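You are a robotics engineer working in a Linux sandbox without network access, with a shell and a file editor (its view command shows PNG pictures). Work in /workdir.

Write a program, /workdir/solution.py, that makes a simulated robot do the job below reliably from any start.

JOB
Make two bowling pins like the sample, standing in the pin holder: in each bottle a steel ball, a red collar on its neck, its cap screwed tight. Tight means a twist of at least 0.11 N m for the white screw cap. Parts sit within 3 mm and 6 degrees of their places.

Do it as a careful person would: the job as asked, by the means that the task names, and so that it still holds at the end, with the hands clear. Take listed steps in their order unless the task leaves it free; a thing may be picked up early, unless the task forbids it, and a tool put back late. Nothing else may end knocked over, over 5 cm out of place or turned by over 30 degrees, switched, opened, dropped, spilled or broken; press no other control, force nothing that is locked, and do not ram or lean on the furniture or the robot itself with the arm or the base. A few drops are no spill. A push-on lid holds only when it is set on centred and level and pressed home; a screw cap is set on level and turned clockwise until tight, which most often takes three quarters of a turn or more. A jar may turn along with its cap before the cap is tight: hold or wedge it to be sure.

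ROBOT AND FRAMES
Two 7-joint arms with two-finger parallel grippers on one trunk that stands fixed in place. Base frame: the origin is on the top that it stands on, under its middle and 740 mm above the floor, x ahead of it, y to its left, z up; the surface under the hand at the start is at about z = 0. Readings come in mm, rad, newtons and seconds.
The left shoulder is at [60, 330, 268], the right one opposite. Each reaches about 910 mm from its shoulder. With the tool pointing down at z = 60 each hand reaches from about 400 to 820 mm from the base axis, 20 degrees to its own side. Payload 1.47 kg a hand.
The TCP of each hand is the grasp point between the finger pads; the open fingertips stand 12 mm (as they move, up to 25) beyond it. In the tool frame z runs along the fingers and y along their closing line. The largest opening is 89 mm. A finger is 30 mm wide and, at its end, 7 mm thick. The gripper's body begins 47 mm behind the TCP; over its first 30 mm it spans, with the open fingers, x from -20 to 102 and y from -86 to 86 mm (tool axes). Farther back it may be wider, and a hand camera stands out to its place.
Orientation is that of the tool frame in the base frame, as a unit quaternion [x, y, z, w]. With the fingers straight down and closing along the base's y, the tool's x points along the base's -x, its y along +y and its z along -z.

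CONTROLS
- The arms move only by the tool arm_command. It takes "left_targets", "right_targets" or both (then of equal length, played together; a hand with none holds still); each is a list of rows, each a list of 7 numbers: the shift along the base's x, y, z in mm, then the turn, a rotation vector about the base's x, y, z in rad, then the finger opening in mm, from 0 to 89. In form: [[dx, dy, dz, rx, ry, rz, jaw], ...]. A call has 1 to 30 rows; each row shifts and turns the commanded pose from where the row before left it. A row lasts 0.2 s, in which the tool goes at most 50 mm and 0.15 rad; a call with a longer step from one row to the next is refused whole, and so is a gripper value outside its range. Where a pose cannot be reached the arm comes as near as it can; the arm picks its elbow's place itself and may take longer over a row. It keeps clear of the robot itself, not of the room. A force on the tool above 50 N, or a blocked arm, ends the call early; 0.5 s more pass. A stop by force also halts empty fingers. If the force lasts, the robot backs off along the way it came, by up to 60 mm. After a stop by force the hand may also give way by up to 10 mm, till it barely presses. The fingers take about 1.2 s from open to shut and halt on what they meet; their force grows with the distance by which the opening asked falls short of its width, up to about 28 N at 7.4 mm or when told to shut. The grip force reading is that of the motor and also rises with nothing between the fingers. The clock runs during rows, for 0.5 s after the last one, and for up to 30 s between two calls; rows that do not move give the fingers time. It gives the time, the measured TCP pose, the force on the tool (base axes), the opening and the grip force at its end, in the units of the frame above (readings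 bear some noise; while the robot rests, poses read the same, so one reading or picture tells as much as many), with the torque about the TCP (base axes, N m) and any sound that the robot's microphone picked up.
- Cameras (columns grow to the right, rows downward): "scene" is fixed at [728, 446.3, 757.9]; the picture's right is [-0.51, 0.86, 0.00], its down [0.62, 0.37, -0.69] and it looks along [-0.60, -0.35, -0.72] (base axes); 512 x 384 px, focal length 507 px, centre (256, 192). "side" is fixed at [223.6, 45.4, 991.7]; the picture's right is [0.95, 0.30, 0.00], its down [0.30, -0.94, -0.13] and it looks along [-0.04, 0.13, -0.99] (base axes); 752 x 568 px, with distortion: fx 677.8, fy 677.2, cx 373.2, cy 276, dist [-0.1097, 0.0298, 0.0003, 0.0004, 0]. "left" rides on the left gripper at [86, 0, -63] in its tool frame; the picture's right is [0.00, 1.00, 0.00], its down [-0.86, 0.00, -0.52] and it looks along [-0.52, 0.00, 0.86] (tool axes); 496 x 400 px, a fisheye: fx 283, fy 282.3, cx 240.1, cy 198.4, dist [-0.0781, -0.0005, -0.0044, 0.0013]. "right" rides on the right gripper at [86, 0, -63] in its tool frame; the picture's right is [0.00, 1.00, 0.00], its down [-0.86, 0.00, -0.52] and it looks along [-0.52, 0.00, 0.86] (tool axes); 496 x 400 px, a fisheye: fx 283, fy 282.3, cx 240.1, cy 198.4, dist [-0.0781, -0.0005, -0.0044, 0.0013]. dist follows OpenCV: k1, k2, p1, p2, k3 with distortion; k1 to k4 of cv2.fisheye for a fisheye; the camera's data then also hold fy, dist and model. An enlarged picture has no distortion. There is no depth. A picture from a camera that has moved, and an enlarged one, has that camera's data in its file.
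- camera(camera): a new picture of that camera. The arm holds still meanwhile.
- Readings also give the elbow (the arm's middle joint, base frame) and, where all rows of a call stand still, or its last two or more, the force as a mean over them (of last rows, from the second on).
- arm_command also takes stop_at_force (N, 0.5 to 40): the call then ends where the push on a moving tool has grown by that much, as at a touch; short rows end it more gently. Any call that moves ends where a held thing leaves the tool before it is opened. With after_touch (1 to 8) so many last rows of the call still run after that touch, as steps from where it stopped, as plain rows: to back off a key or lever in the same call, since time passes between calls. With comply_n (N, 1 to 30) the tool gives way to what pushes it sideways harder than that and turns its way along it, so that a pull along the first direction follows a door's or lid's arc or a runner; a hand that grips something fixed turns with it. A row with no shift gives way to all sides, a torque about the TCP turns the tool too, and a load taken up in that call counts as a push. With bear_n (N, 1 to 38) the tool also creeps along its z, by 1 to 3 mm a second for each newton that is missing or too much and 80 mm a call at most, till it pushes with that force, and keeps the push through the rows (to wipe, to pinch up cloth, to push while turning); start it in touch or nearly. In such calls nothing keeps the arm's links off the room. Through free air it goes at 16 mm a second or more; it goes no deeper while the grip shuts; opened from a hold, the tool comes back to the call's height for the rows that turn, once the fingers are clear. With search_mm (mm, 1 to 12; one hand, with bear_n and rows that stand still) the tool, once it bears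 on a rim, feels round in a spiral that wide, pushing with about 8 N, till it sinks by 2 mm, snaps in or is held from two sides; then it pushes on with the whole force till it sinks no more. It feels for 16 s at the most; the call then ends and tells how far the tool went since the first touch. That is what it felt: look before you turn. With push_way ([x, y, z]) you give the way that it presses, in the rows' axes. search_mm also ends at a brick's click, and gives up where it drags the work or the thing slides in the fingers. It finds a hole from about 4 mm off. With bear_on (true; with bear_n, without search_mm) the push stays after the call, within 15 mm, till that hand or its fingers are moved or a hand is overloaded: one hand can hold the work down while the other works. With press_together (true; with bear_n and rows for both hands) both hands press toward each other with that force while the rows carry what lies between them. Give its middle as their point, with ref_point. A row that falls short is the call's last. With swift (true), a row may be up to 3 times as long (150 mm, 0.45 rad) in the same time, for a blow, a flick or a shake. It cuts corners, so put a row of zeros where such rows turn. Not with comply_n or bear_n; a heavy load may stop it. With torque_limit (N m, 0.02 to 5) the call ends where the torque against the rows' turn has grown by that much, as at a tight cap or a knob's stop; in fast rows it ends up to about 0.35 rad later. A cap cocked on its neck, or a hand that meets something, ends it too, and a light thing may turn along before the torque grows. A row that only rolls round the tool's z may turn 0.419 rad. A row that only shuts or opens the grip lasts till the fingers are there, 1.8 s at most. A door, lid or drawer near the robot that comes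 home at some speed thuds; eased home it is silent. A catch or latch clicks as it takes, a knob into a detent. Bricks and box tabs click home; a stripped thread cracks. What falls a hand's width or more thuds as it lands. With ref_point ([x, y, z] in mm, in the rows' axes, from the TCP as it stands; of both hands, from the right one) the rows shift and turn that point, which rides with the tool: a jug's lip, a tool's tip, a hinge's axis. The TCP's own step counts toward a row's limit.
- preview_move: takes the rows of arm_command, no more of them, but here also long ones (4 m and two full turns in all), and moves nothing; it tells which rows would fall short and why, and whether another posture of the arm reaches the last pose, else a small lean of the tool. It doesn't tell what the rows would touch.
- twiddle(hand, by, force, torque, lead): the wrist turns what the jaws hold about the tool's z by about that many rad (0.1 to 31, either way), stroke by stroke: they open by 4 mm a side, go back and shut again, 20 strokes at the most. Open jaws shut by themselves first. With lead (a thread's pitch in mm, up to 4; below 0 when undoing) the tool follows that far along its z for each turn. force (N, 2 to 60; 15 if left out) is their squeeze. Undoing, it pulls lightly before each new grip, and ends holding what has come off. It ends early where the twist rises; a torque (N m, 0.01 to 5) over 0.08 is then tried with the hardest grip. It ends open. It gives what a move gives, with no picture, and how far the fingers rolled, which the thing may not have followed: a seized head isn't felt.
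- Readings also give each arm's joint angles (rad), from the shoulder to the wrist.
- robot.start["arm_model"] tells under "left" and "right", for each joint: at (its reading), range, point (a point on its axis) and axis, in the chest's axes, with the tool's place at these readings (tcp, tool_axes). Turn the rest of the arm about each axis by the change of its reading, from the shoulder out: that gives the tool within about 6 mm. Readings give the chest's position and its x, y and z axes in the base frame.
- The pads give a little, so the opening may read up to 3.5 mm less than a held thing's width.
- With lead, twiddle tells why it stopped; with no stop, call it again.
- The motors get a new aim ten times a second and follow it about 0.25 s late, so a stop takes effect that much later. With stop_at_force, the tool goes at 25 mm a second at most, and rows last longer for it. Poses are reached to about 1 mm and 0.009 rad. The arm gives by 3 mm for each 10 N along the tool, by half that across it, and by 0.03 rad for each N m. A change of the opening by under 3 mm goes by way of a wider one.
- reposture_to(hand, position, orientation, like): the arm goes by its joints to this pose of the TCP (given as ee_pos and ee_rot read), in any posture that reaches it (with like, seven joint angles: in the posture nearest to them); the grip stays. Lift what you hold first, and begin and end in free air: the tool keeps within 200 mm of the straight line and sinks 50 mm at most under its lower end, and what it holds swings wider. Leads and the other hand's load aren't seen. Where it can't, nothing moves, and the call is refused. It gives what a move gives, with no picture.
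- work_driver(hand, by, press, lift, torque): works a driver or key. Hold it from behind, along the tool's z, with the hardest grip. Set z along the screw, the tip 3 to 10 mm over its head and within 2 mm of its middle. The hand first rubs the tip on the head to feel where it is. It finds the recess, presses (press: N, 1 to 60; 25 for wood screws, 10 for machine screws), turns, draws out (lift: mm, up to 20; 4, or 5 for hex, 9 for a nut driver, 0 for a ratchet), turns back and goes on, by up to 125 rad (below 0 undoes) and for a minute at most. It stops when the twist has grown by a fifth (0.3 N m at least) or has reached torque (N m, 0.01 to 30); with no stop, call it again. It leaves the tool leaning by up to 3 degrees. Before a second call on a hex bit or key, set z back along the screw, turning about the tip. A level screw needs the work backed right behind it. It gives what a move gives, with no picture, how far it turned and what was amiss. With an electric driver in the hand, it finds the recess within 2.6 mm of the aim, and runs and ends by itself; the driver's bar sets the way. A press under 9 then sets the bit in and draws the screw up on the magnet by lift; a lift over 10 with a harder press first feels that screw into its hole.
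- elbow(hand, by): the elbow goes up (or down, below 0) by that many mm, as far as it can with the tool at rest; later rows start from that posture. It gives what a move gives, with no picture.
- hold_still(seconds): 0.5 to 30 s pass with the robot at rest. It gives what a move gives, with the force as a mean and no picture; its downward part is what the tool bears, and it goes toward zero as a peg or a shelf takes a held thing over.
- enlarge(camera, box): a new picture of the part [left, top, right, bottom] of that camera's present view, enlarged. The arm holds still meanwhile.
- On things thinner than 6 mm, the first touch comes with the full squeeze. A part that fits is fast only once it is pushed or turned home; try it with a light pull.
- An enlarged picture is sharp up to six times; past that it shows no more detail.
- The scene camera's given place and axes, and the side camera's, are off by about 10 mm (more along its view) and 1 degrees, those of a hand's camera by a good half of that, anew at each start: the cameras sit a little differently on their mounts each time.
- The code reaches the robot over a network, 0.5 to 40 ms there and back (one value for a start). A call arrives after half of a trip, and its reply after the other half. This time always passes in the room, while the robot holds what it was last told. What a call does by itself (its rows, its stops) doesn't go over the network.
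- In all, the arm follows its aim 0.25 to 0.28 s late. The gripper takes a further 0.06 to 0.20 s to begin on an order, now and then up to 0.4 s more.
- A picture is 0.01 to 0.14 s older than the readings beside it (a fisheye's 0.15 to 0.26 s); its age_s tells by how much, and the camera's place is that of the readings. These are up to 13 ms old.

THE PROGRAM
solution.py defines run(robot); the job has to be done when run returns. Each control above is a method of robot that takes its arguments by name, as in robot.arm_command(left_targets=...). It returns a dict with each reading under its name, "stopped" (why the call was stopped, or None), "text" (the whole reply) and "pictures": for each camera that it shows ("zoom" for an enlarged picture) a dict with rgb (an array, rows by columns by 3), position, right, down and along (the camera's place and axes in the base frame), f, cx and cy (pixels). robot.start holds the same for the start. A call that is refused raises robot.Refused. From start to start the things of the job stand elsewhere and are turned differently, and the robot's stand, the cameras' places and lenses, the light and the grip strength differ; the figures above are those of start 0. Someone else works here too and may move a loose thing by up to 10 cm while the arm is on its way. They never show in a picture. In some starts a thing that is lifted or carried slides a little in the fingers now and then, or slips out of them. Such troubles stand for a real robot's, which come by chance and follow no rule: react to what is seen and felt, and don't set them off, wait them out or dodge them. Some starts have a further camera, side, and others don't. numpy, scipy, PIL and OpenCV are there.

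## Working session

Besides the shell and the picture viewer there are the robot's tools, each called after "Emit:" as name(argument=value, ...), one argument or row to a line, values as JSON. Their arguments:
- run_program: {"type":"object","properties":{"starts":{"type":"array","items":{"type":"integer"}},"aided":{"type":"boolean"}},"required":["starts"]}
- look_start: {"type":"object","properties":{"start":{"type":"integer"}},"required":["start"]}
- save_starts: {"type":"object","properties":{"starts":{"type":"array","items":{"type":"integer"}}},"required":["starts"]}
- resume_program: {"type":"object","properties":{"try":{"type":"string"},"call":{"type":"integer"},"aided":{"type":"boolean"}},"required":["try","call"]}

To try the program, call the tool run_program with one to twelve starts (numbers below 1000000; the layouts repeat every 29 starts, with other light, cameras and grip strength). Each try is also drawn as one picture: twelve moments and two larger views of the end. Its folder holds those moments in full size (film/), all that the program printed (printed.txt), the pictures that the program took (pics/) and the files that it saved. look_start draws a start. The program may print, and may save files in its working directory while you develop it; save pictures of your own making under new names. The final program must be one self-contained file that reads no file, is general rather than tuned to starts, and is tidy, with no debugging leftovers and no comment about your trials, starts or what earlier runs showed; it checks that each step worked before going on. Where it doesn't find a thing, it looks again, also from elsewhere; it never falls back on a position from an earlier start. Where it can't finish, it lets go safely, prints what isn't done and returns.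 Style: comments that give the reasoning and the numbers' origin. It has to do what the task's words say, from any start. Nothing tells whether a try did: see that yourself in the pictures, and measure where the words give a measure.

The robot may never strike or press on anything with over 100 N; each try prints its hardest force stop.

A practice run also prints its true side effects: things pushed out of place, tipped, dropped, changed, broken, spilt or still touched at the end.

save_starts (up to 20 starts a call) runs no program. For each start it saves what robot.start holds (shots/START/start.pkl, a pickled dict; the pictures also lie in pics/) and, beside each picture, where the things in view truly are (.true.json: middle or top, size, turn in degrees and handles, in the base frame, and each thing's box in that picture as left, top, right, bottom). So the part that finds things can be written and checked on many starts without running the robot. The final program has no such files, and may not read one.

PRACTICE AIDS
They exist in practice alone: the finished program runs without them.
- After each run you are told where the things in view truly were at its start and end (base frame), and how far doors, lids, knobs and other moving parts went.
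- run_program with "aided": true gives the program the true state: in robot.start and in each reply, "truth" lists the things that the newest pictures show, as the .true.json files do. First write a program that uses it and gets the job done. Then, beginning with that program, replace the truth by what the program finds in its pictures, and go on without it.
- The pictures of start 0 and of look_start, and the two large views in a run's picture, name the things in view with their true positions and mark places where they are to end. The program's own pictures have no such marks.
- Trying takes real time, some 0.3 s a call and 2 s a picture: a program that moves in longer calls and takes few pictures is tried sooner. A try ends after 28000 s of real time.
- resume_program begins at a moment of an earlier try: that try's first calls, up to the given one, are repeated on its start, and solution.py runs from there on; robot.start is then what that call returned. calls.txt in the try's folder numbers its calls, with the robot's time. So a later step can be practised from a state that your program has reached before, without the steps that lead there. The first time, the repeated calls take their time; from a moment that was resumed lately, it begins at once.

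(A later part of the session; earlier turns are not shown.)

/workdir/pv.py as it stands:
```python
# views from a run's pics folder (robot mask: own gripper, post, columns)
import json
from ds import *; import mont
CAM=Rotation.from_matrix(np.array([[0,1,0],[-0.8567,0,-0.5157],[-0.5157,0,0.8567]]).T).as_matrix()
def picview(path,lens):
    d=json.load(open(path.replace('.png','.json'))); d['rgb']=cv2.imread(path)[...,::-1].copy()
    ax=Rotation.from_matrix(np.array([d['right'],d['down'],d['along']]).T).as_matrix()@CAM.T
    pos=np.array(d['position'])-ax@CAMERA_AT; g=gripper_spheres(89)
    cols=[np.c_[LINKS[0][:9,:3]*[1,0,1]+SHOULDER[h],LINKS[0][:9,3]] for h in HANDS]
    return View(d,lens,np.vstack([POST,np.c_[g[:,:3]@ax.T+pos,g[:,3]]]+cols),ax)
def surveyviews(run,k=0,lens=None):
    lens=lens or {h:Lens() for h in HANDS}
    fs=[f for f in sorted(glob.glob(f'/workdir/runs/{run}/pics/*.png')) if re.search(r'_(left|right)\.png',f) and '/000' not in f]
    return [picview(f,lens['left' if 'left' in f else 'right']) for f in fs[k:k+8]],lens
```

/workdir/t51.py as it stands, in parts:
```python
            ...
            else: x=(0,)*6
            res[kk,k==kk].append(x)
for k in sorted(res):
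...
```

```bash
cd /workdir && cat src/e_rig.py src/f_plan.py
```

```text
# ---------------------------------------------------------------- the robot

OPEN = 89.0
TOUCH, BEARING = 6.0, 4.0  # N: well above the force readings' noise of 0.5 N, and moves nothing much
# The first six joints of an idle arm: out of the other's way and clear of the walls. The left
# foot stands right by the work, so that shoulder's bulge is turned away from it.
PARKED = {'left': [-2.7, 0.05, 2.0, 1.9, 0, 1.25], 'right': [-0.15, -0.4, 0, 2.14, 0, 1.4]}


class Rig:
    """The two arms and their cameras."""

    def __init__(self, robot, table):
        self.robot, self.table, self.last = robot, table, robot.start
        self.jaw = {hand: min(OPEN, self.width(hand)) for hand in HANDS}
        self.held = dict.fromkeys(HANDS)  # the part in each hand, with its pose in the tool frame
        self.lens = {hand: Lens() for hand in HANDS}
        self.refused = {hand: [] for hand in HANDS}  # legs that the robot would not make

    def call(self, name, **arguments):
        reply = getattr(self.robot, name)(**arguments)
        if 'left_ee_pos' in reply:
            self.last = reply
        for hand, part in self.held.items():
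            if part and self.width(hand) < 2 * RADIUS[part.kind] - 7:
                self.held[hand] = None
                raise Setback(f'the {part.kind} slipped out of the {hand} hand')
        return reply

    def pose(self, hand):
        return np.array(self.last[hand + '_ee_pos']), Rotation.from_quat(self.last[hand + '_ee_rot']).as_matrix()

    def load(self, hand):
        """The held part, in the base frame."""
        (pos, axes), held = self.pose(hand), self.held[hand]
        return Part(held.kind, pos + axes @ held.pos, axes @ held.axes)

    def joints(self, hand):
        return np.array(self.last[hand + '_joint angles'])

    def width(self, hand):
        return self.last[hand + '_gripper_width']

    def force(self, hand):
        """The force on the tool; after rows that stood still it comes as a mean."""
        return np.array(self.last.get(hand + '_mean force', self.last[hand + '_force']))

    def spheres(self, hand, q=None, opening=None, pad=22):
        """The whole arm with its gripper, as it stands or in a given posture. The links
        are padded by the margin at which the robot itself halts the other arm; round the
        column, KEEP_OUT sees to that."""
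        centres, radii = arm_spheres(hand, self.joints(hand) if q is None else q)
        pos, axes = self.pose(hand) if q is None else tool_pose(hand, q)
        tool = gripper_spheres(self.width(hand) if opening is None else opening)
        column = (LINK_OF == 0) & (centres[0, :, 2] < 200)
        return np.vstack([np.c_[centres[0], radii + np.where(column, pad / 3, pad)], np.c_[tool[:, :3] @ axes.T + pos, tool[:, 3]]])

    def space(self, hand, opening, held=None, without=(), other=None):
        """The room round an arm; unless its spheres are given, the other arm is parked."""
        tool = gripper_spheres(opening)
        if held:
            tool = np.vstack([tool, np.c_[held.world(SPHERES[held.kind][:, :3]), SPHERES[held.kind][:, 3]]])
        if other is None:
            other = self.spheres(OTHER[hand], self.parked(OTHER[hand]))
        return Space(hand, tool, self.table.blocks(without), np.vstack([other, self.table.domes]), self.table.walls())

    def hop(self, hand, goal, halvings=1):
        """One checked leg. The robot refuses wide swings, so those are tried in halves."""
        start, (pos, axes) = self.joints(hand), tool_pose(hand, goal)
        try:
            reply = self.call('reposture_to', hand=hand, position=pos.tolist(), like=goal.tolist(),
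                              orientation=Rotation.from_matrix(axes).as_quat().tolist())
        except self.robot.Refused:
            self.refused[hand].append((start, goal))
            return halvings and self.hop(hand, (start + goal) / 2, halvings - 1) and self.hop(hand, goal, halvings - 1)
        if reply['stopped']:
            raise Setback(f'the {hand} arm was stopped on its way: {reply["stopped"]}')
        return True

    def travel(self, hand, *goals):
        """Go by the joints, along a checked route, to the first of the postures that there is a way to."""
        for goal in goals:
            for _ in range(4):
                space = self.space(hand, self.width(hand), self.held[hand], other=self.spheres(OTHER[hand]))
                route = plan_route(space, self.joints(hand), goal, self.refused[hand])
                if route is None:
                    break
                if all(self.hop(hand, q) for q in route):
                    return
        raise Setback(f'no free way for the {hand} arm')

    def parked(self, hand):
        return np.r_[PARKED[hand], np.clip(self.joints(hand)[6], -2.6, 2.6)]

    def park(self, hand):
        if abs(self.parked(hand) - self.joints(hand)).max() > 0.22:
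            self.travel(hand, self.parked(hand))

    def rows(self, hand, steps, **options):
        """Play steps (shift and turn) with the opening as it was last asked."""
        rows = [[*map(float, step), float(self.jaw[hand])] for step in steps]
        return self.call('arm_command', **{hand + '_targets': rows}, **options)

    def grip(self, hand, opening):
        self.jaw[hand] = opening
        self.rows(hand, np.zeros((1, 6)))

    def line(self, hand, pos, axes, step):
        start, start_axes = self.pose(hand)
        turn = np.zeros(3) if axes is None else Rotation.from_matrix(axes @ start_axes.T).as_rotvec()
        count = int(min(28, max(np.linalg.norm(pos - start) / step, np.linalg.norm(turn) / 0.12) + 1))
        return [np.r_[pos - start, turn] / count] * count + [np.zeros(6)]

    def move(self, hand, pos, axes=None, step=30.0):
        """A straight move through free air. A wide turn may end some millimetres off, and is then made good."""
        for _ in range(2):
            stopped = self.rows(hand, self.line(hand, pos, axes, step))['stopped']
            if stopped:
                raise Setback(f'the {hand} hand was stopped: {stopped}')
            if np.linalg.norm(self.pose(hand)[0] - pos) < 6:
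                return
        raise Setback(f'the {hand} hand cannot reach that far')

    def reaches(self, hand, pos):
        """Whether the robot itself would let the tool go straight to that place."""
        rows = [[*map(float, pos - self.pose(hand)[0]), 0, 0, 0, self.jaw[hand]]]
        return f'{hand} hand would fall short' not in self.call('preview_move', **{hand + '_targets': rows})

    def feel(self, hand, pos, axes, force):
        """A slow straight move that ends at a touch; tells whether it got there."""
        stopped = self.rows(hand, self.line(hand, pos, axes, 4.5), stop_at_force=force)['stopped']
        return np.linalg.norm(self.pose(hand)[0] - pos) < (4 if stopped else 7)

    def align(self, hand, pos, within):
        """Moves end up to two millimetres off. The readings are exact, but the joints
        go in steps of nearly a millimetre, so there is no gain in trying for long, nor against a touch."""
        for _ in range(5):
            error = pos - self.pose(hand)[0]
            if np.linalg.norm(error * [1, 1, 0.4]) < within or np.linalg.norm(self.force(hand)) > BEARING:
                return
            self.rows(hand, [np.r_[0.7 * error, 0, 0, 0], np.zeros(6)])

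    def press(self, hand, down_to):
        """Creep straight down till the tool is at that height or bears on something. A part that
        sticks on a chamfer is pushed toward its place, so the hand follows a sideways force."""
        for _ in range(8):
            before = self.pose(hand)[0][2]
            self.rows(hand, np.zeros((8, 6)), bear_n=BEARING, push_way=[0, 0, -1])
            height, aside = self.pose(hand)[0][2], self.force(hand) * [1, 1, 0]
            if height > down_to + 2 and np.linalg.norm(aside) > 1:
                self.rows(hand, [np.r_[1.2 * unit(aside), 0, 0, 0], np.zeros(6)])
            elif not down_to < height < before - 1:
                return

    def view(self, hand, picture):
        robot = np.vstack([POST] + [self.spheres(h, pad=0) for h in HANDS])
        return View(picture, self.lens[hand], robot, self.pose(hand)[1])

    def look(self, hand, at=None):
        """A picture from a hand at rest; with `at`, enlarged to just hold those points."""
        time.sleep(0.3)  # a picture is up to 0.26 s old
        if at is None:
            return self.view(hand, self.call('camera', camera=hand)['pictures'][hand])
        (pos, axes), wide = self.pose(hand), self.robot.start['pictures'][hand]
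        start_axes = Rotation.from_quat(self.robot.start[hand + '_ee_rot']).as_matrix()
        pixels = View(wide, self.lens[hand], None, start_axes).project(
            (at - pos) @ axes @ start_axes.T + self.robot.start[hand + '_ee_pos'])
        size = np.array(np.shape(wide['rgb'])[1::-1])
        half = min(np.ptp(pixels, axis=0).max() / 2 + 14, size.min() / 2)
        middle = np.clip((pixels.min(0) + pixels.max(0)) / 2, half, size - half)
        box = [int(v) for v in np.r_[middle - half, middle + half]]
        return self.view(hand, self.call('enlarge', camera=hand, box=box)['pictures']['zoom'])


# ---------------------------------------------------------------- grips

APPROACH = 85.0  # how far back along the fingers a part is looked at before it is taken
LIFT = 14.0  # how far it is raised straight up before the hand draws back again
TIP_CLEARANCE = {'cap': 4.0, 'collar': 2.0, 'ball': 1.0}  # above the part's underside
RELEASE = 14.0  # how much wider than a part the fingers open to let go
HOOKED = ('collar', 'cap')  # the parts that go over the neck
BOTTLE_GRIP = 6.0  # above its middle: still on the straight wall, and well over the holder


@dataclass
class Grip:
    """A way to hold a part: the tool's pose in the part's frame, and the opening to come in with."""
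    pos: np.ndarray
    axes: np.ndarray
    lean: float
    opening: float
    cost: float

    def on(self, part):
        return part.world(self.pos), part.axes @ self.axes

    def holding(self, kind):
        return Part(kind, -self.pos @ self.axes, self.axes.T)


def grip_point(kind, lean, lift=0.0):
    """Where the part's middle lies in the tool frame. Low parts are taken with the fingertips
    just off the table, or `lift` higher; the more the tool leans, the nearer to their low corner."""
    up, sine, side = tool_down(0, lean)[2], abs(np.sin(lean)), np.sign(lean)
    if kind == 'bottle':
        return np.array([0, 0, 12 + lift]) - BOTTLE_GRIP * up
    tip, height = fingertip(2 * RADIUS[kind]), HALF_HEIGHT[kind] - TIP_CLEARANCE[kind] - lift
    if kind == 'ball':  # it shoots out unless its middle is well on the pads: equally far from both edges
        inset = height / (np.cos(lean) + sine)
        return np.array([side * (FINGER_HALF_WIDTH - inset), 0, tip - inset])
    inset = min(FINGER_HALF_WIDTH, 2.5 / max(sine, 1e-3))
    return np.array([side * (FINGER_HALF_WIDTH - inset), 0, tip]) + (height - inset * sine) * up


def grips(rig, hand, part, step):
    """For each turn (in steps of so many degrees) and lean of the tool, the best way to set
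    the fingers round a part. Cheapest first."""
    width, ways = 2 * RADIUS[part.kind], []
    lifts = {'bottle': {0: 0, 4: 1}, 'ball': {0: 0, 1.5: 1.5, 3: 5, 4: 8}}.get(part.kind, {0: 0, 2: 1, 4: 2})  # with their costs
    asides = {'bottle': [0], 'ball': [0, -5, 5, -9, 9]}.get(part.kind, [0, -6, 6])
    for lean in np.radians([0, -15, -30, -45, 15, 30] + ([-60, -75] if part.tilt > 0.8 else [])):
        for yaw in np.radians(np.arange(0, 360, step)):
            axes = tool_down(yaw, lean)
            world = part.axes @ axes
            # A leaning tool has less of the pads on the part, and sees less if its camera dips.
            cost = 2.5 * abs(world[2, 1]) + (1 + world[2, 2]) * 4 + abs(lean) * (2 if lean > 0 else 0.8)
            if world[2, 2] < -0.68 and abs(world[2, 1]) < 0.4:
                ways += [(len(ways), axes, aside * rot_z(yaw)[:, 0] - axes @ grip_point(part.kind, lean, lift), lean,
                          cost + lifts[lift] + abs(aside) / 8) for lift in lifts for aside in ([0] if lean else asides)]
    family, axes, pos, lean, cost = map(np.array, zip(*ways))
    poses = part.world(pos), part.axes @ axes
    # Shutting fingers may nudge a loose neighbour aside, but must not scrape on anything fixed.
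    shuts = rig.space(hand, width, without=rig.table.loose).tool_gaps(*poses) > 0.3
    found = {}
    for opening, extra in ((width + 20, 0.0), (width + 10, 0.7)):
        space = rig.space(hand, opening, without=[part])
        clear = sum(space.tool_gaps(*poses, wider) > 0.3 for wider in (0, 2, 5, 9))
        for i in np.flatnonzero(shuts & (clear > 0)):
            grip = Grip(pos[i], axes[i], lean[i], opening, cost[i] + extra + (3.0, 1.4, 0.5, 0.0)[clear[i] - 1])
            found[family[i]] = min(found.get(family[i], grip), grip, key=lambda g: g.cost)
    return sorted(found.values(), key=lambda g: g.cost)


@dataclass
class Taking:
    """A part, the hand and grip for it, the posture to come from, and the plan for setting it down."""
    part: Part
    hand: str
    grip: Grip
    posture: np.ndarray
    onward: tuple


def plan_taking(rig, part, step, onward, failed):
    """The cheapest way to take a part. `onward(hand, held)` plans how to set it down again from
    that grip, and gives the cost first, or None. Grips like the `failed` tool poses cost more."""
    options = [(hand, grip) for hand in HANDS if flat_gap(part.pos, SHOULDER[hand]) < 830
               for grip in grips(rig, hand, part, step)]
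    for _, grip in options:
        pos, axes = grip.on(part)
        grip.cost += 3 * sum(flat_gap(pos, old[0]) < 30 and abs(axes - old[1]).max() < 0.5 for old in failed)
    best, later, feasible = (np.inf, None), {}, 0
    for hand, grip in sorted(options, key=lambda option: option[1].cost):
        if grip.cost + 1.0 > best[0] or feasible > 24:
            break
        pos, axes = grip.on(part)
        if later.get((hand, grip.lean), 0) is None:
            continue
        way = [pos - APPROACH * axes[:, 2], pos - APPROACH / 2 * axes[:, 2], pos, pos + LIFT * UP]
        found = best_posture(rig.space(hand, grip.opening, without=[part]), [(at, axes) for at in way], rig.joints(hand))
        if found:
            if (hand, grip.lean) not in later:
                later[hand, grip.lean] = onward(hand, grip.holding(part.kind))
            if then := later[hand, grip.lean]:
                feasible += 1
                best = min(best, (grip.cost + found[0] + then[0], Taking(part, hand, grip, found[1][0], then)), key=lambda pair: pair[0])
    return best[1]


def upright(held, yaw):
    """Tool axes that stand a held part upright, with the camera facing along yaw."""
    return tool_down(yaw, np.arctan2(-held.axis[0], -held.axis[2]))


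def setting_origin(held, axes):
    """Where the TCP is to be, from the seat of a held part's middle. A part may have slid so deep
    between the fingers that it is their tips which meet what it is set on."""
    tips = fingertip(2 * RADIUS[held.kind]) * axes[2, 2] - FINGER_HALF_WIDTH * abs(axes[2, 0])
    return max(0, axes[2] @ held.pos - HALF_HEIGHT[held.kind] + 1 - tips) * UP - axes @ held.pos


def tipped(axes):
    """Tool axes at which a collar or cap is hooked over the neck: tipped toward the plumb line, or past it."""
    return axes @ rot_y(-0.33 if axes[2, 0] > 0.1 else 0.33)


def withdrawn(pos, axes):
    """Where the hand goes after letting go: back along its fingers, and a little up."""
    return pos - 60 * axes[:, 2] + 25 * UP


def plan_setting(rig, hand, held, seat, hover, without, aimed=False):
    """The cost, and the best few postures from which to lower a held part by `hover` onto `seat`:
    a free spot, or with `aimed` its place on a pin."""
    space, found = rig.space(hand, 2 * RADIUS[held.kind] + RELEASE, without=without), []
    for yaw in np.radians(np.arange(0, 360, 30)):
        axes = upright(held, yaw)
        pos = seat + setting_origin(held, axes)
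        way = [(pos + hover * UP, axes), (pos, axes), (withdrawn(pos, axes), axes)]
        if aimed and held.kind != 'bottle':  # from straight above, the camera would see nothing of the neck under the part
            ahead, sight = rot_z(yaw)[:, 0], axes @ (held.pos - CAMERA_AT)
            way[0] = way[0][0] + max(0, 34 - 40 * (sight @ ahead) / -sight[2]) * ahead, axes
        if aimed and held.kind in HOOKED:
            way.insert(1, (seat + (MEETS[held.kind] - HOME[held.kind]) * UP - tipped(axes) @ held.pos, tipped(axes)))
        if held.kind != 'bottle' or space.tool_gaps(pos, axes) > 6:  # it may have slid in the fingers
            found.append(best_posture(space, way, rig.joints(hand)))
    found = sorted(filter(None, found), key=lambda pair: pair[0])
    return (found[0][0] + 2 / len(found), [q[0] for _, q in found[:3]]) if found else None  # few ways mean a tight spot


def plan_looking(rig, point, lean, camera_height):
    """The hand and posture that best look at a point: straight down on it, or without a lean aslant."""
    found = []
    for hand in HANDS:
        space = rig.space(hand, rig.width(hand))
        for yaw in np.radians(np.arange(0, 360, 30)):
            axes = tool_down(yaw, lean)
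            pos = np.r_[point[:2], camera_height] - axes @ (CAMERA_AT * [bool(lean), 1, 1])
            best = best_posture(space, [(pos, axes)], rig.joints(hand))
            found += [(best[0] + flat_gap(rig.pose(hand)[0], point) / 200, hand, best[1][0])] if best else []
    if not found:
        raise Setback('no hand can look at the pin')
    return min(found, key=lambda way: way[0])[1:]


HOLD_OPENING, CAP_OPENING = 62.0, 43.0
OVER_CAP = 65.0  # from this far above its grip the hand looks at a cap that it is to turn


def plan_holding(space, place, carry):
    """Ways to take a standing bottle from the side, below its shoulder, and to bring it through
    the shifts in `carry`: cost, the postures on the way, and the tool's pose. Cheapest first."""
    holds = []
    for yaw in np.radians(np.arange(0, 360, 15)):
        for lean, height in ((-1.35, 57), (-1.35, 66), (-1.15, 64)):
            axes = tool_down(yaw, lean)
            pos = np.r_[place[:2], height] - 13 * axes[:, 2]
            way = [withdrawn(pos, axes), pos - 50 * axes[:, 2], pos] + [pos + shift for shift in carry]
            found = space.tool_gaps(np.array(way[2:]), axes).min() > 8 and best_posture(space, [(at, axes) for at in way])
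            if found:
                holds.append((*found, (pos, axes)))
                break
    return sorted(holds, key=lambda hold: hold[0])


def cap_grip(cap, yaw, above=0.0):
    axes = tool_down(yaw)
    return cap + above * UP - axes @ grip_point('cap', 0), axes


def sweep(hand, cap, yaw, posture):
    """The yaws, to both sides of the given one, at which the arm reaches a cap, and its postures."""
    found = {yaw: posture}
    for step in (0.2, -0.2):
        at, q = yaw, posture
        while abs(at - yaw) < 3 and (q := nearest_posture(hand, *cap_grip(cap, at + step), q)) is not None:
            at += step
            if q[3] > 0.75 and abs(q[6]) < 2.85:  # short of the straight elbow and the roll's ends
                found[at] = q
    return np.array(sorted(found)), np.array([found[at] for at in sorted(found)])


@dataclass
class Screwing:
    """One hand turns a cap from above, between two yaws, while the other holds the bottle."""
    hand: str
    above: np.ndarray
    yaws: tuple
    beside: np.ndarray
    hold: tuple
    carry: list


def plan_screwing(rig, pin):
    """The postures that give the longest strokes. Right in front of an arm's foot there is no room
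    for both hands; there the holding hand lifts the pin out and brings it before the holder."""
    along, across, _ = rig.table.holder.axes.T
    front = 80 * np.sign(across[0]) * across
    for carry in ([], [22 * UP, 22 * UP + front, front - 100 * pin.side * along]):
        cap, plans = pin.part('cap').pos + (carry[-1] if carry else 0), []
        for hand in HANDS:
            other, space, tops = OTHER[hand], rig.space(hand, CAP_OPENING, without=[pin]), []
            for yaw in np.radians(np.arange(0, 360, 30)):
                top = best_posture(space, [cap_grip(cap, yaw, OVER_CAP), cap_grip(cap, yaw)])
                tops += [(*top, yaw)] if top else []
            for top_cost, top, yaw in sorted(tops, key=lambda top: top[0])[:2]:
                yaws, turning = sweep(hand, cap, yaw, top[1])
                links = np.vstack([rig.spheres(hand, rig.parked(hand))] + [rig.spheres(hand, q)[:len(LINK_OF)] for q in top])
                for hold_cost, hold, pose in plan_holding(rig.space(other, HOLD_OPENING, None, [pin], links), pin.place, carry)[:8]:
                    space = rig.space(hand, CAP_OPENING, None, [pin], rig.spheres(other, hold[-1], 2 * RADIUS['bottle']))
                    runs, count = ndimage.label((space.gaps(turning) >= ROW_ROOM + [0, 6, 5]).all(1))
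                    run = np.flatnonzero(runs == 1 + np.argmax(np.bincount(runs)[1:])) if count else []
                    if len(run) > 4:
                        run = run[max(0, len(run) // 2 - 7):][:15]  # 2.8 rad at most, which one call can turn
                        ends = tuple(yaws[run[[0, -1]]])
                        above = nearest_posture(hand, *cap_grip(cap, np.mean(ends), OVER_CAP), turning[run[len(run) // 2]])
                        if above is not None:
                            plans.append((top_cost + hold_cost + 60 / len(run), Screwing(hand, above, ends, hold[0], pose, carry)))
        if plans:  # after a setback another one is tried
            return sorted(plans, key=lambda plan: plan[0])[3 * pin.setbacks % len(plans)][1]
    return None
```

```bash
cd /workdir && cat src/b_arm.py; cat devpatch.py; cat vz.py sv.py
```

```text
# ---------------------------------------------------------------- kinematics

# Link vectors and joint ranges as robot.start["arm_model"] gives them, reduced to the
# pose with all joints at zero. The left arm is the mirror image of the right one.
SHOULDER = {'left': np.array([60.0, 330, 268]), 'right': np.array([60.0, -330, 268])}
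JOINT_SIGN = {'left': np.array([-1.0, 1, -1, 1, -1, 1, -1]), 'right': np.ones(7)}
UPPER_ARM = np.array([52.5, 0, 293])
FOREARM = np.array([-77.5, 0, 342.5])
WRIST_TO_TCP = np.array([-76, 0, 246.8])
HALF_TURN = np.diag([-1.0, -1, 1])
JOINT_LOW = np.array([-3.054, -2.024, -3.054, -0.052, -3.054, -1.658, -3.054])
JOINT_HIGH = np.array([3.054, 2.059, 3.054, 3.159, 3.054, 3.106, 3.054])


def link_frames(hand, q):
    """Axes and origins of the seven links for one posture or many; the last is the tool."""
    t = np.asarray(q) * JOINT_SIGN[hand]
    axes = [rot_z(t[..., 0])]
    for j in range(1, 7):
        axes.append(axes[-1] @ (rot_y if j % 2 else rot_z)(t[..., j]))
    axes[6] = axes[6] @ HALF_TURN
    shoulder = SHOULDER[hand] + 0 * t[..., :3]
    elbow = shoulder + axes[2] @ UPPER_ARM
    wrist = elbow + axes[3] @ FOREARM
    return axes, [shoulder] * 3 + [elbow, wrist, wrist, wrist + axes[5] @ WRIST_TO_TCP]


def tool_pose(hand, q):
    axes, origins = link_frames(hand, q)
    return origins[6], axes[6]


def postures(hand, pos, axes, samples=240):
    """All postures that reach a tool pose: joint 7 is sampled, the rest follow in closed form.
    They keep clear of the joints' ends and of the straight elbow, so that rows can go on. Those
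    with the forearm turned over are left out, since the robot finds no way into them."""
    t7 = np.linspace(JOINT_LOW[6], JOINT_HIGH[6], samples)
    r6 = axes @ HALF_TURN @ rot_z(-t7)
    wrist = pos - SHOULDER[hand] - r6 @ WRIST_TO_TCP
    a, b = np.linalg.norm(UPPER_ARM), np.linalg.norm(FOREARM)
    cos4 = ((wrist ** 2).sum(1) - a * a - b * b) / (2 * a * b)
    t4 = (np.arctan2(UPPER_ARM[0], UPPER_ARM[2]) - np.arctan2(FOREARM[0], FOREARM[2])
          + np.arccos(np.clip(cos4, -1, 1)))
    in4 = rot_y(-t4) @ UPPER_ARM + FOREARM
    in6 = np.einsum('nji,nj->ni', r6, wrist)
    sin5 = -in6[:, 1] / (in4[:, 0] + 1e-9)
    valid = (cos4 > -1) & (cos4 < 0.94) & (abs(sin5) < 1)
    t5 = np.arcsin(np.clip(sin5, -1, 1))
    t6 = np.arctan2(in4[:, 0] * np.cos(t5), in4[:, 2]) - np.arctan2(in6[:, 0], in6[:, 2])
    r3 = r6 @ rot_y(-t6) @ rot_z(-t5) @ rot_y(-t4)
    found = []
    for s in (1, -1):
        q = JOINT_SIGN[hand] * np.stack([
            np.arctan2(s * r3[:, 1, 2], s * r3[:, 0, 2]), s * np.arccos(np.clip(r3[:, 2, 2], -1, 1)),
            np.arctan2(s * r3[:, 2, 1], -s * r3[:, 2, 0]), t4, t5,
            (t6 + np.pi) % (2 * np.pi) - np.pi, t7], 1)
        found.append(q[valid & ((q > JOINT_LOW + 0.12) & (q < JOINT_HIGH - 0.12)).all(1)])
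    return np.vstack(found)


def nearest_posture(hand, pos, axes, like):
    """The posture that short rows from `like` lead to, or None where they would fall short."""
    q = np.array(like, float)
    for _ in range(25):
        frames, origins = link_frames(hand, q)
        error = np.r_[(pos - origins[6]) / 300, Rotation.from_matrix(axes @ frames[6].T).as_rotvec()]
        if np.linalg.norm(error) < 3e-4:
            return q if (q > JOINT_LOW + 0.05).all() and (q < JOINT_HIGH - 0.05).all() else None
        hinge = np.array([frames[j][:, 1 if j % 2 else 2] for j in range(7)]) * JOINT_SIGN[hand][:, None]
        jacobian = np.c_[np.cross(hinge, origins[6] - np.array(origins)) / 300, hinge].T
        step = jacobian.T @ np.linalg.solve(jacobian @ jacobian.T + 1e-3 * np.eye(6), error)
        q += step * min(1.0, 0.25 / abs(step).max())
    return None


def plain_posture(hand, bearing, reach, height, roll=0.0):
    """The posture with the whole arm in one upright plane and the fingers straight down."""
    wrist = np.array([reach + WRIST_TO_TCP[0], height + WRIST_TO_TCP[2] - SHOULDER[hand][2]])
    a, b, c = np.linalg.norm(UPPER_ARM), np.linalg.norm(FOREARM), np.linalg.norm(wrist)
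    upper, fore = np.arctan2(UPPER_ARM[0], UPPER_ARM[2]), np.arctan2(FOREARM[0], FOREARM[2])
    t2 = np.arctan2(*wrist) - np.arccos((a * a + c * c - b * b) / (2 * a * c)) - upper
    t4 = upper - fore + np.arccos((c * c - a * a - b * b) / (2 * a * b))
    return np.array([bearing * JOINT_SIGN[hand][0], t2, 0, t4, 0, np.pi - t2 - t4, roll])


# ---------------------------------------------------------------- shapes and clearance

def chain(*knots):
    """Spheres (x, y, z, radius) strung closely along a polyline."""
    knots = np.array(knots, float)
    spheres = [knots[:1]]
    for a, b in zip(knots, knots[1:]):
        count = int(np.ceil(np.linalg.norm((b - a)[:3]) / min(a[3], b[3])))
        spheres.append(np.linspace(a, b, count + 1)[1:])
    return np.vstack(spheres)


# The left arm's links, each in its own frame, traced from pictures of the robot.
LINKS = [
    np.vstack([chain((0, 0, -268, 64), (0, 0, -215, 50), (0, 0, -110, 50), (0, 20, 0, 48), (0, -70, 0, 48))]),
    chain((0, -70, 40, 47), (0, -70, 110, 46), (0, 0, 110, 46)),
    chain((0, 0, 160, 44), (0, 0, 260, 42), (52, 70, 293, 46)),
    chain((0, 70, 0, 44), (-77, 70, 70, 42), (-77, -10, 75, 42), (-77, 0, 170, 42)),
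    chain((0, 0, -150, 42), (0, 60, -100, 35), (0, 85, -50, 32), (0, 80, 0, 36)),
    chain((0, 60, 0, 38), (0, -15, 0, 40), (-76, 0, 0, 42), (-76, 0, 60, 40))]
LINK_OF = np.concatenate([np.full(len(link), j) for j, link in enumerate(LINKS)])
# The camera post between the arms and its plate, which the robot does not avoid by itself.
POST = np.vstack([chain((-5, 0, 0, 16), (-145, 0, 800, 16)), [(-8, 0, 65, 36)]]
                 + [chain((-110, y, 78, 15), (56, y, 105, 13)) for y in (-15, 15)])
# The robot halts any hand that comes into this zone round its left column (mapped with preview_move).
KEEP_OUT = np.array([(67, 333, z, 77.0) for z in range(62, 240, 25)])
# Gripper body, rear box, flange, camera and its boom, in the tool frame.
GRIPPER_BODY = np.array(
    [(4, y, -70, 25) for y in (-30, -10, 10, 30)] + [(0, y, z, 36) for y in (-18, 18) for z in (-105, -135)]
    + [(-42, 0, -98, 22), (0, 0, -175, 50), (90, 0, -80, 22), (72, 0, -98, 15), (52, 0, -113, 15)], float)
FINGER_HALF_WIDTH = 15.0


def fingertip(opening):
    """How far the tips stand beyond the TCP: they swing on 55 mm links, 12 open and 25 at most."""
    return float(np.sqrt(55 ** 2 - (opening / 2 - 9) ** 2) - 30)


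def gripper_spheres(opening):
    tip, half = fingertip(opening), opening / 2
    knuckle = np.interp(opening, [0, 16, 37, 55, 89], [55, 61, 69, 76, 87]) - 9
    knuckle_z = np.interp(opening, [0, 16, 37, 55, 89], [-41, -43, -48, -55, -70])
    finger = np.array(
        [(x, half + 3.5, tip - d, 3.5) for x in (-11.5, -4, 4, 11.5) for d in (3.5, 9.5)]
        + [(x, half + 6.5, tip - d, 6.5) for x in (-9, 0, 9) for d in (18, 27, 36)]
        + [(0, half + 9, tip - 46, 11), (0, half + 17, tip - 60, 11), (0, knuckle, knuckle_z, 10),
           (0, (knuckle + 40) / 2, (knuckle_z - 95) / 2, 13)])
    return np.vstack([finger, finger * [1, -1, 1, 1], GRIPPER_BODY])


def arm_spheres(hand, q):
    """Centres (postures x spheres x 3) and radii of the links' spheres."""
    axes, origins = link_frames(hand, np.atleast_2d(q))
    mirror = [1, 1 if hand == 'left' else -1, 1]
    centres = [(link[:, :3] * mirror) @ axes[j].transpose(0, 2, 1) + origins[j][:, None]
               for j, link in enumerate(LINKS)]
    return np.concatenate(centres, 1), np.concatenate([link[:, 3] for link in LINKS])


def block(centre, top, radius=0.0, half=(0.0, 0.0), yaw=0.0):
    """An upright obstacle: a rectangle grown by a radius, from the table up to its top."""
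    return [centre[0], centre[1], np.cos(yaw), np.sin(yaw), half[0], half[1], radius, top]


FAR = 100.0  # obstacles farther than this from all the spheres' centres matter to no plan


def block_distance(points, b):
    """Distance from each point (n x 3) to the nearest block."""
    b = b[near_box(points, np.c_[b[:, :2], np.minimum(b[:, 7], points[:, 2].min())],
                   np.hypot(b[:, 4], b[:, 5]) + b[:, 6])].astype(np.float32)
    x, y, z = points.T[..., None]
    dx, dy = x - b[:, 0], y - b[:, 1]
    u, v = abs(dx * b[:, 2] + dy * b[:, 3]) - b[:, 4], abs(dy * b[:, 2] - dx * b[:, 3]) - b[:, 5]
    side = np.hypot(np.maximum(u, 0), np.maximum(v, 0)) + np.minimum(np.maximum(u, v), 0) - b[:, 6]
    above = z - b[:, 7]
    distance = np.hypot(np.maximum(side, 0), np.maximum(above, 0)) + np.minimum(np.maximum(side, above), 0)
    return distance.min(1, initial=np.inf)


def sphere_distance(points, spheres):
    spheres = spheres[near_box(points, spheres[:, :3], spheres[:, 3])]
    return (cdist(spheres[:, :3], points) - spheres[:, 3:]).min(0, initial=np.inf)


def near_box(points, centres, radii):
    return np.linalg.norm(centres - np.clip(centres, points.min(0), points.max(0)), axis=1) < radii + FAR


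class Space:
    """What one arm has to keep clear of: the things on the table, the walls, the post,
    the other arm and its own base. `tool` holds the spheres of its gripper and load."""

    def __init__(self, hand, tool, blocks, spheres, walls):
        self.hand, self.tool, self.walls = hand, tool, walls
        table_top, post_foot = block((0, 0), 0, half=(3000, 3000)), block((0, 0), 55, 50)
        self.blocks = np.array([table_top, post_foot] + list(blocks))
        self.spheres = np.vstack([POST, spheres])

    def distance(self, points, wider=0.0):
        (back, left), flat = self.walls, points.reshape(-1, 3).astype(np.float32)
        return np.minimum.reduce([block_distance(flat, self.blocks + wider * np.eye(8)[6]),
                                  sphere_distance(flat, self.spheres) - wider,
                                  flat[:, 0] - back, left - flat[:, 1]]).reshape(points.shape[:-1])

    def tool_gaps(self, pos, axes, wider=0.0):
        """The least room round the tool at one pose or many, were all things `wider`."""
        centres = self.tool[:, :3] @ np.swapaxes(axes, -1, -2) + np.asarray(pos)[..., None, :]
        barred = sphere_distance(centres.reshape(-1, 3), KEEP_OUT).reshape(centres.shape[:-1]) < 1.4 * wider + self.tool[:, 3] / 4
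        return np.where(barred, -1.0, self.distance(centres, wider) - self.tool[:, 3]).min(-1)

    def gaps(self, q):
        """For each posture: the least room round the links, round the tool, and within the arm."""
        q = np.atleast_2d(q)
        centres, radii = arm_spheres(self.hand, q)
        moving = LINK_OF > 0
        links = (self.distance(centres[:, moving]) - radii[moving]).min(1)
        pos, axes = tool_pose(self.hand, q)
        tool = self.tool[:, :3] @ axes.transpose(0, 2, 1) + pos[:, None]

        def between(a, ra, b, rb):
            square = (a * a).sum(2)[:, :, None] + (b * b).sum(2)[:, None] - 2 * a @ b.transpose(0, 2, 1)
            return (np.sqrt(abs(square)) - ra[:, None] - rb).min((1, 2))
        base, wrist, upper = LINK_OF <= 2, LINK_OF >= 4, LINK_OF <= 3
        own = np.minimum(between(centres[:, wrist], radii[wrist], centres[:, base], radii[base]),
                         between(tool, self.tool[:, 3], centres[:, upper], radii[upper]))
        return np.stack([links, self.tool_gaps(pos, axes), own], 1)


# Room kept by links, tool and within the arm while it travels by its joints. It covers the
# traced shapes' errors and that the joints do not move quite in step.
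TRAVEL_ROOM = np.array([22.0, 18.0, 30.0])
ROW_ROOM = np.array([10.0, 0.0, 20.0])  # the same for short, straight moves
JOINT_LEVER = np.array([550, 550, 350, 500, 300, 280, 110])  # mm swept per rad, at most


def leg_is_free(space, a, b, room):
    steps = int(np.linalg.norm((b - a) * JOINT_LEVER) / 18) + 2
    q = np.linspace(a, b, steps)
    return all((space.gaps(part) >= room).all() for part in (q[2::4], np.delete(q, np.s_[2::4], 0)) if len(part))


def plan_route(space, start, goal, refused):
    """Postures to pass on the way to the goal: the shortest way through a set of tidy postures,
    with each leg checked only once the search comes to use it. `refused` lists legs to avoid."""
    hand = space.hand
    nodes = [start, goal]
    for end in (start, goal):
        pos, axes = tool_pose(hand, end)
        outward = unit((pos - SHOULDER[hand]) * [1, 1, 0])
        for shift in (70 * UP, 170 * UP, 90 * outward, 110 * (UP + outward), 120 * UP - 90 * outward):
            nodes.append(nearest_posture(hand, pos + shift, axes, end))
    for bearing in np.radians(np.arange(-60, 91, 25)) * (1 if hand == 'left' else -1) + (0 if hand == 'left' else 0.4):
        for reach, height in ((300, 230), (430, 230), (330, 380), (520, 300)):
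            nodes += [plain_posture(hand, bearing, reach, height, roll) for roll in {start[6], goal[6]}]
    nodes = np.array([q for q in nodes if q is not None])
    gaps = space.gaps(nodes)
    usable = (gaps >= TRAVEL_ROOM).all(1)
    usable[:2] = True
    nodes, gaps = nodes[usable], gaps[usable]
    # A leg that begins or ends in a tight spot only must not get tighter.
    room = np.minimum(TRAVEL_ROOM, gaps - 1.5)
    length = cdist(nodes * JOINT_LEVER, nodes * JOINT_LEVER) + 250
    for leg in refused:
        length[np.ix_(*(abs(nodes - end)[:, :6].max(1) < 0.3 for end in leg))] += 5000
    queue, came_from = [(0.0, 0.0, 0, 0)], {}
    for _ in range(400):
        while queue and queue[0][2] in came_from:
            heapq.heappop(queue)
        if not queue:
            break
        _, cost, node, parent = heapq.heappop(queue)
        if node and not leg_is_free(space, nodes[parent], nodes[node], np.minimum(room[parent], room[node])):
            continue
        came_from[node] = parent
        if node == 1:
            route = []
            while node:
                route.insert(0, nodes[node])
                node = came_from[node]
            return route
        for nxt in range(len(nodes)):
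            if nxt not in came_from:
                so_far = cost + length[node, nxt]
                heapq.heappush(queue, (so_far + (nxt != 1) * length[nxt, 1], so_far, nxt, node))
    return None


def awkwardness(q):
    """Cost of a posture: twisted upper arm or forearm, a reversed shoulder, joints near their ends."""
    near_end = np.maximum(0, 0.5 - np.minimum(q - JOINT_LOW, JOINT_HIGH - q)).sum(-1)
    reversed_by = np.maximum(0, abs(q[..., 0]) - 1.9)
    return 0.8 * abs(q[..., 2]) + 0.6 * abs(q[..., 4]) + 2 * reversed_by + 2 * near_end


def best_posture(space, poses, like=None):
    """The best posture at the first of `poses`, where the arm arrives by its joints and from
    where rows reach the others. Gives its cost and the postures at all the poses, or None."""
    hand = space.hand
    q = postures(hand, *poses[0]) if space.tool_gaps(*poses[0]) >= TRAVEL_ROOM[1] else []
    if not len(q):
        return None
    cost = awkwardness(q) + (0 if like is None else 0.12 * abs(q - like).sum(1))
    order = np.argsort(cost)
    order = np.r_[order[:12:3], order[12::max(1, len(order) // 24)]]
    q, cost = q[order], cost[order]
    gaps = space.gaps(q)
    cost = cost + np.maximum(0, 50 - gaps[:, 0]) / 25 + np.maximum(0, 35 - gaps[:, 2]) / 25
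    fits = (gaps >= TRAVEL_ROOM).all(1)
    for i in np.argsort(np.where(fits, cost, np.inf))[:min(4, fits.sum())]:
        found = [q[i]]
        for pose in poses[1:]:
            found.append(nearest_posture(hand, *pose, found[-1]))
            if found[-1] is None or (space.gaps(found[-1]) < ROW_ROOM).any():
                break
        else:
            return float(cost[i]), found
    return None




# ================= development logging
import pickle as _pk, copy as _cp, traceback as _tb, os as _os
np.set_printoptions(precision=1, suppress=True, linewidth=200)
_LOG = open('log.txt', 'w'); _T0 = time.time(); _S = dict(rig=None, n=0, truth=None, calls=0, views={})
def _log(*a):
    print('%4.0f %4.0f #%d' % (time.time() - _T0, _S['rig'].last['t'] if _S['rig'] else 0, _S['calls']), *a, file=_LOG, flush=True)
class _Stop(Exception): pass
_MAX = 650; _Q = []
_run = run
def run(robot):
    try: _run(robot)
    except _Stop: print('stopped by hand')
    _log('END')
_call = Rig.call
def _dcall(self, name, **k):
    _S['rig'] = self; _S['calls'] += 1
    if _os.path.exists('/workdir/STOP') or _os.path.exists('STOP') or _S['calls'] > _MAX: raise _Stop()
    try:
        r = _call(self, name, **k)
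    except self.robot.Refused as e:
        _log('   REFUSED', name, str(e)[:200], np.round(k.get('like', 0), 2), 'from', self.joints(k.get('hand', 'left'))); raise
    except Setback:
        _log('   LOST', self.last['stopped'], self.last['text'][-300:]); raise
    if r.get('truth'): _S['truth'] = r['truth']
    if 'left_ee_pos' in r:
        _Q.append(dict(n=_S['calls'], name=name, args=k, truth=r.get('truth'), **{a: b for a, b in r.items() if a not in ('pictures', 'truth')})); _pk.dump(_Q, open('readings.pkl', 'wb'))
    if name == 'preview_move' and 'short' in r['text']: _log('   PREVIEW', r['text'][:140])
    if name in ('camera', 'enlarge', 'preview_move', 'hold_still'): return r
    h = k.get('hand') or ('left' if 'left_targets' in k else 'right')
    extra = [l[:160] for l in r['text'].split('\n') if l and not l.startswith(('left_', 'right_', 'chest', 't:', 'stops so', 'hardest')) and 'joints allow' not in l]
    rows = k.get(h + '_targets', [])
    _log('     ', name[:3], h[0], len(rows), {a: b for a, b in k.items() if a in ('bear_n', 'stop_at_force', 'torque_limit')} or '', r[h + '_ee_pos'], 'F', r.get(h + '_mean force', r[h + '_force']),
         'Tz', r['left_ft_torque'][2], r['right_ft_torque'][2], 'w', r[h + '_gripper_width'], 'q7', r[h + '_joint angles'][6], r['stopped'] or '', extra or '')
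    return r
Rig.call = _dcall
_view = Rig.view
def _dview(self, hand, picture):
    v = _view(self, hand, picture); _S['n'] += 1; v.n = _S['n']; v.truth = _S['truth']; v.hand = hand; v.tool = self.pose(hand)
    _os.makedirs('views', exist_ok=True)
    _pk.dump(dict(pic=picture, hand=hand, robot=v.robot, tool=v.tool, truth=v.truth, fix=v.lens.fix, wood=v.lens.wood, width=self.width(hand)), open('views/%03d.pkl' % v.n, 'wb'))
    return v
Rig.view = _dview
_fit = fit; _FITS = []
def _d(t, top=True): return dict(kind=t.kind, pos=t.pos.copy(), axes=t.axes.copy(), behind=[_d(b, False) for b in t.behind if not b.behind or b.kind == 'holder'] if t.kind != 'holder' or top else [])
def fit(views, things, freedoms, reaches, lenses=()):
    before = [_d(t) for t in things]
    r = _fit(views, things, freedoms, reaches, lenses)
    if len(views) == 1:
        t, v = things[0], views[0]
        T = [x for x in (v.truth or []) if x['name'].split()[-1] == t.kind]
        T = min(T, key=lambda x: np.linalg.norm(t.pos - x['centre'])) if T else None
        import sys as _sys
        who = '<'.join([n for n in (_sys._getframe(1).f_code.co_name, _sys._getframe(2).f_code.co_name, _sys._getframe(3).f_code.co_name) if n != 'best_fit'][:2])
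        _log('   fit', who, 'v%d' % v.n, t.kind, '%.2f/%d' % r, t.pos, 'moved', t.pos - before[0]['pos'], 'tilt %.1f' % np.degrees(np.arccos(min(1, t.axes[2, 2]))), ('true', T['centre'], T['tilt']) if T else '')
        _FITS.append(dict(n=v.n, who=who, before=before[0], after=_d(t), free=freedoms[0], result=r)); _pk.dump(_FITS, open('fits.pkl', 'wb'))
    return r
def _wrap(cls, name):
    f = getattr(cls, name)
    def g(self, *a, **k):
        _log(name, *[x if isinstance(x, (str, int, float)) else (x.kind, x.pos.round().tolist()) if isinstance(x, Thing) else 'pin%d:%d' % (x.side, x.done) if isinstance(x, Pin)
                     else '%s lean %.0f open %.0f cost %.1f %s %s' % (x.hand, np.degrees(x.grip.lean), x.grip.opening, x.grip.cost, x.part.kind, x.part.pos.round()) if isinstance(x, Taking) else (x.hand, len(x.carry), x.yaws) if isinstance(x, Screwing) else '' for x in a])
        try: r = f(self, *a, **k)
        except Setback as e:
            _log('SETBACK in', name, e); raise
        if name == 'survey':
            _log(' found', [(p.kind[:3], p.pos.round().tolist(), round(np.degrees(p.tilt))) for p in self.table.loose], [p.done for p in self.table.pins], self.table.holder.pos)
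        return r
    setattr(cls, name, g)
for _n in ('survey', 'take', 'set_aside', 'fit_in', 'hook', 'is_home', 'tighten', 'hold', 'screw', 'clear_away', 'advance'): _wrap(Job, _n)

ATTEMPTS = 6
_adv = Job.advance
def _dadv(self, pin):
    if _os.path.exists('/workdir/EMPTY') and pin.done == 1 and pin.side < 0 and not pin.setbacks: self.holds_ball(pin)
    return _adv(self, pin)
Job.advance = _dadv
from ds import *; import mont
def getview(run,n):
    d=pickle.load(open(f'/workdir/runs/{run}/views/{n:03d}.pkl','rb')); L=Lens(); L.fix,L.wood=d['fix'],d['wood']
    v=View(d['pic'],L,d['robot'],d['tool'][1]); v.d=d; return v
def thing(d):
    t=(Slab if d['kind'] in SLABS else Part)(d['kind'],d['pos'],d['axes']); t.behind=[thing(b) for b in d['behind']]; return t
def fits(run): return pickle.load(open(f'/workdir/runs/{run}/fits.pkl','rb'))
def draw(v,things,img=None):
    img=np.ascontiguousarray(v.rgb[...,::-1]).copy() if img is None else img
    for t in things:
        for o in t.outlines(v):
            for s in (s for c in t.behind for s in c.solids()): o=o.only((overlap(v,o.points,s)<-1.5)|(o.points[:,2]>s[:,2].max()+1))
            if not len(o.points): continue
            hid=v.hidden(o.points)
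            for p,h in zip(v.project(o.points),hid): cv2.circle(img,tuple(int(round(x)) for x in p),1,(255,0,0) if h else (0,255,0),-1)
    return img
if __name__=='__main__':
    ims=[]
    for a in sys.argv[2:]:
        run,ns=a.split(':')
        for n in map(int,ns.split(',')):
            v=getview(run,n); F=[f for f in fits(run) if f['n']==n]
            if len({f['after']['kind'] for f in F})<len(F): F=[max(F,key=lambda f:f['result'][0])]
            ims.append(draw(v,[thing(f['after']) for f in F]))
    print([i.shape for i in ims]); mont.mont(ims,'/workdir/v/m.png',int(sys.argv[1]))
# all first surveys, calibrated and cached
from pv import *
import vz
def layout_truth(L):
    T={}
    for s in glob.glob('/workdir/shots/*'):
        if int(s.split('/')[-1])%29==L:
            for f in glob.glob(s+'/pics/*.true.json'):
                for t in json.load(open(f))['things']:
                    if kind(t) in RADIUS: T[(kind(t),)+tuple(np.round(np.array(t['centre'])/8))]=t
    out=[]
    for t in T.values():
        if not any(kind(o)==kind(t) and np.linalg.norm(np.subtract(o['centre'],t['centre']))<9 for o in out): out.append(t)
    return out
def rawviews(run):
    p='/workdir/runs/'+run
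    if os.path.exists(p+'/survey.pkl'): v,_,l=load(p+'/survey.pkl'); return v[:8],l
    if os.path.exists(p+'/views/008.pkl'):
        lens={h:Lens() for h in HANDS}; ds=[pickle.load(open(p+'/views/%03d.pkl'%n,'rb')) for n in range(1,9)]
        return [View(d['pic'],lens[d['hand']],d['robot'],d['tool'][1]) for d in ds if d['pic'].get('model')=='fisheye'],lens
    return surveyviews(run)
def allsurveys(pat=''):
    cf='/workdir/svc.pkl'; C=pickle.load(open(cf,'rb')) if os.path.exists(cf) else {}; seen=set()
    for p in sorted(glob.glob('/workdir/runs/*'),reverse=True):
        run=p.split('/')[-1]; n=int(run.split('start')[1])
        if int(run[:3])<18 or n in seen or len(glob.glob(p+'/pics/0[012]*_right.png'))<5 or not re.search(pat,run): continue
        views,lens=rawviews(run)
        if len(views)<7: continue
        seen.add(n)
        if run not in C:
            try: sl=calibrate(views)
            except Setback as e: print(run,e); continue
            C[run]=[(s.kind,s.pos,s.axes) for s in sl],{h:(l.fix,l.wood) for h,l in lens.items()}; pickle.dump(C,open(cf,'wb'))
        for h in HANDS: lens[h].fix,lens[h].wood=C[run][1][h]
        for v in views: v.correct(); v.nearest,v.shades=None,{}
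        T=Table(); T.slabs=[Slab(*s) for s in C[run][0]]
        yield run,views,T,layout_truth(n%29)
```

```bash
cd /workdir && sed -i "s/res\[kk,k==kk\].append(x)/res[kk,k].append(x); (p and kk=='cap' and k=='collar') and print(run,F['n'],np.round(x,2))/" t51.py && (python3 t51.py 0 2 > /tmp/a.txt & python3 t51.py 1 2 > /tmp/b.txt; wait); cat /tmp/a.txt /tmp/b.txt
```

```text
041_start120 30 [  0.9  164.   125.92   6.83   0.81   0.37]
041_start125 27 [  0.77 164.   118.86  24.34   0.76   0.36]
041_start125 30 [  0.74 164.   126.95  21.32   0.83   0.31]
041_start135 30 [  0.9  164.   127.88  16.29   0.97   0.38]
046_start122 28 [  0.89 164.   122.75  20.87   0.88   0.34]
046_start122 31 [  0.7  164.   119.53  16.39   0.83   0.31]
046_start152 30 [  0.99 164.   126.44   5.72   0.91   0.32]
046_start154 30 [  0.99 164.   128.54   5.92   0.97   0.32]
047_start159 27 [  0.87 164.   126.87   8.26   0.77   0.36]
047_start159 30 [  0.79 164.   126.44   8.06   0.76   0.34]
047_start167 27 [  0.67 124.   123.88   5.06   0.79   0.42]
('bottle', 'bottle') 46 46 [0.96, 330.0, 66.73, 0.05, 0.0, 0.41] [0.99, 338.0, 66.89, 0.09, 0.0, 0.44] [1.0, 375.5, 69.39, 0.55, 0.0, 0.69] [1.0, 382.0, 69.77, 0.68, 0.0, 0.72]
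('cap', 'bottle') 46 0
('cap', 'cap') 132 132 [0.95, 124.0, 116.12, 0.01, 0.0, 0.74] [0.98, 166.55, 116.88, 0.15, 0.0, 0.86] [1.0, 169.0, 123.56, 2.85, 0.0, 1.0] [1.0, 171.0, 124.0, 3.26, 0.0, 1.0]
('cap', 'collar') 44 11 [0.67, 124.0, 118.86, 5.06, 0.76, 0.31] [0.68, 144.0, 119.2, 5.39, 0.76, 0.31] [0.99, 164.0, 128.21, 22.83, 0.97, 0.4] [0.99, 164.0, 128.54, 24.34, 0.97, 0.42]
('collar', 'bottle') 46 0
('collar', 'collar') 44 44 [0.95, 60.0, 99.96, 0.02, 0.52, 0.21] [0.99, 61.15, 100.04, 0.11, 0.67, 0.28] [1.0, 125.2, 102.14, 1.04, 0.73, 0.59] [1.0, 130.0, 102.58, 1.35, 0.77, 0.67]
041_start126 38 [  0.84 164.   124.18  19.72   0.87   0.36]
041_start129 41 [  1.   164.   125.78   4.39   0.99   0.33]
046_start128 28 [  1.   164.   125.79   3.35   1.     0.33]
046_start144 27 [  0.69 164.   118.93  17.59   0.81   0.41]
046_start151 41 [  0.91 164.   125.33   7.01   0.84   0.4 ]
046_start157 27 [  1.   164.   125.79   3.18   1.     0.36]
047_start158 30 [  0.84 164.   121.41  20.89   0.87   0.29]
047_start162 27 [  0.93 164.   123.6    6.61   0.8    0.37]
047_start162 30 [  0.88 164.   123.99   8.27   0.82   0.38]
047_start173 27 [  0.87 164.   126.35  17.03   0.88   0.33]
('bottle', 'bottle') 46 44 [0.94, 328.0, 67.0, 0.07, 0.0, 0.43] [0.97, 336.45, 67.29, 0.17, 0.0, 0.48] [1.0, 380.7, 69.1, 0.63, 0.0, 0.74] [1.0, 388.0, 69.32, 0.76, 0.0, 0.93]
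('cap', 'bottle') 46 2 [0.51, 168.0, 123.33, 9.12, 0.0, 0.86] [0.51, 168.0, 123.4, 9.24, 0.0, 0.86] [0.64, 168.0, 124.65, 11.36, 0.0, 0.95] [0.65, 168.0, 124.72, 11.48, 0.0, 0.96]
('cap', 'cap') 117 117 [0.76, 164.0, 116.4, 0.05, 0.0, 0.8] [0.96, 168.0, 117.08, 0.13, 0.0, 0.87] [1.0, 169.0, 123.48, 2.63, 0.0, 1.0] [1.0, 172.0, 125.32, 11.73, 0.0, 1.0]
('cap', 'collar') 40 10 [0.69, 164.0, 118.93, 3.18, 0.8, 0.29] [0.75, 164.0, 120.04, 3.26, 0.8, 0.31] [1.0, 164.0, 126.1, 20.36, 1.0, 0.41] [1.0, 164.0, 126.35, 20.89, 1.0, 0.41]
('collar', 'bottle') 46 1 [0.88, 33.0, 87.92, 9.33, 0.0, 0.66] [0.88, 33.0, 87.92, 9.33, 0.0, 0.66] [0.88, 33.0, 87.92, 9.33, 0.0, 0.66] [0.88, 33.0, 87.92, 9.33, 0.0, 0.66]
('collar', 'collar') 40 39 [0.92, 36.0, 90.25, 0.06, 0.0, 0.23] [0.98, 59.0, 99.67, 0.1, 0.67, 0.25] [1.0, 116.0, 101.91, 1.14, 0.83, 0.61] [1.0, 120.0, 102.03, 11.97, 0.85, 0.74]
```

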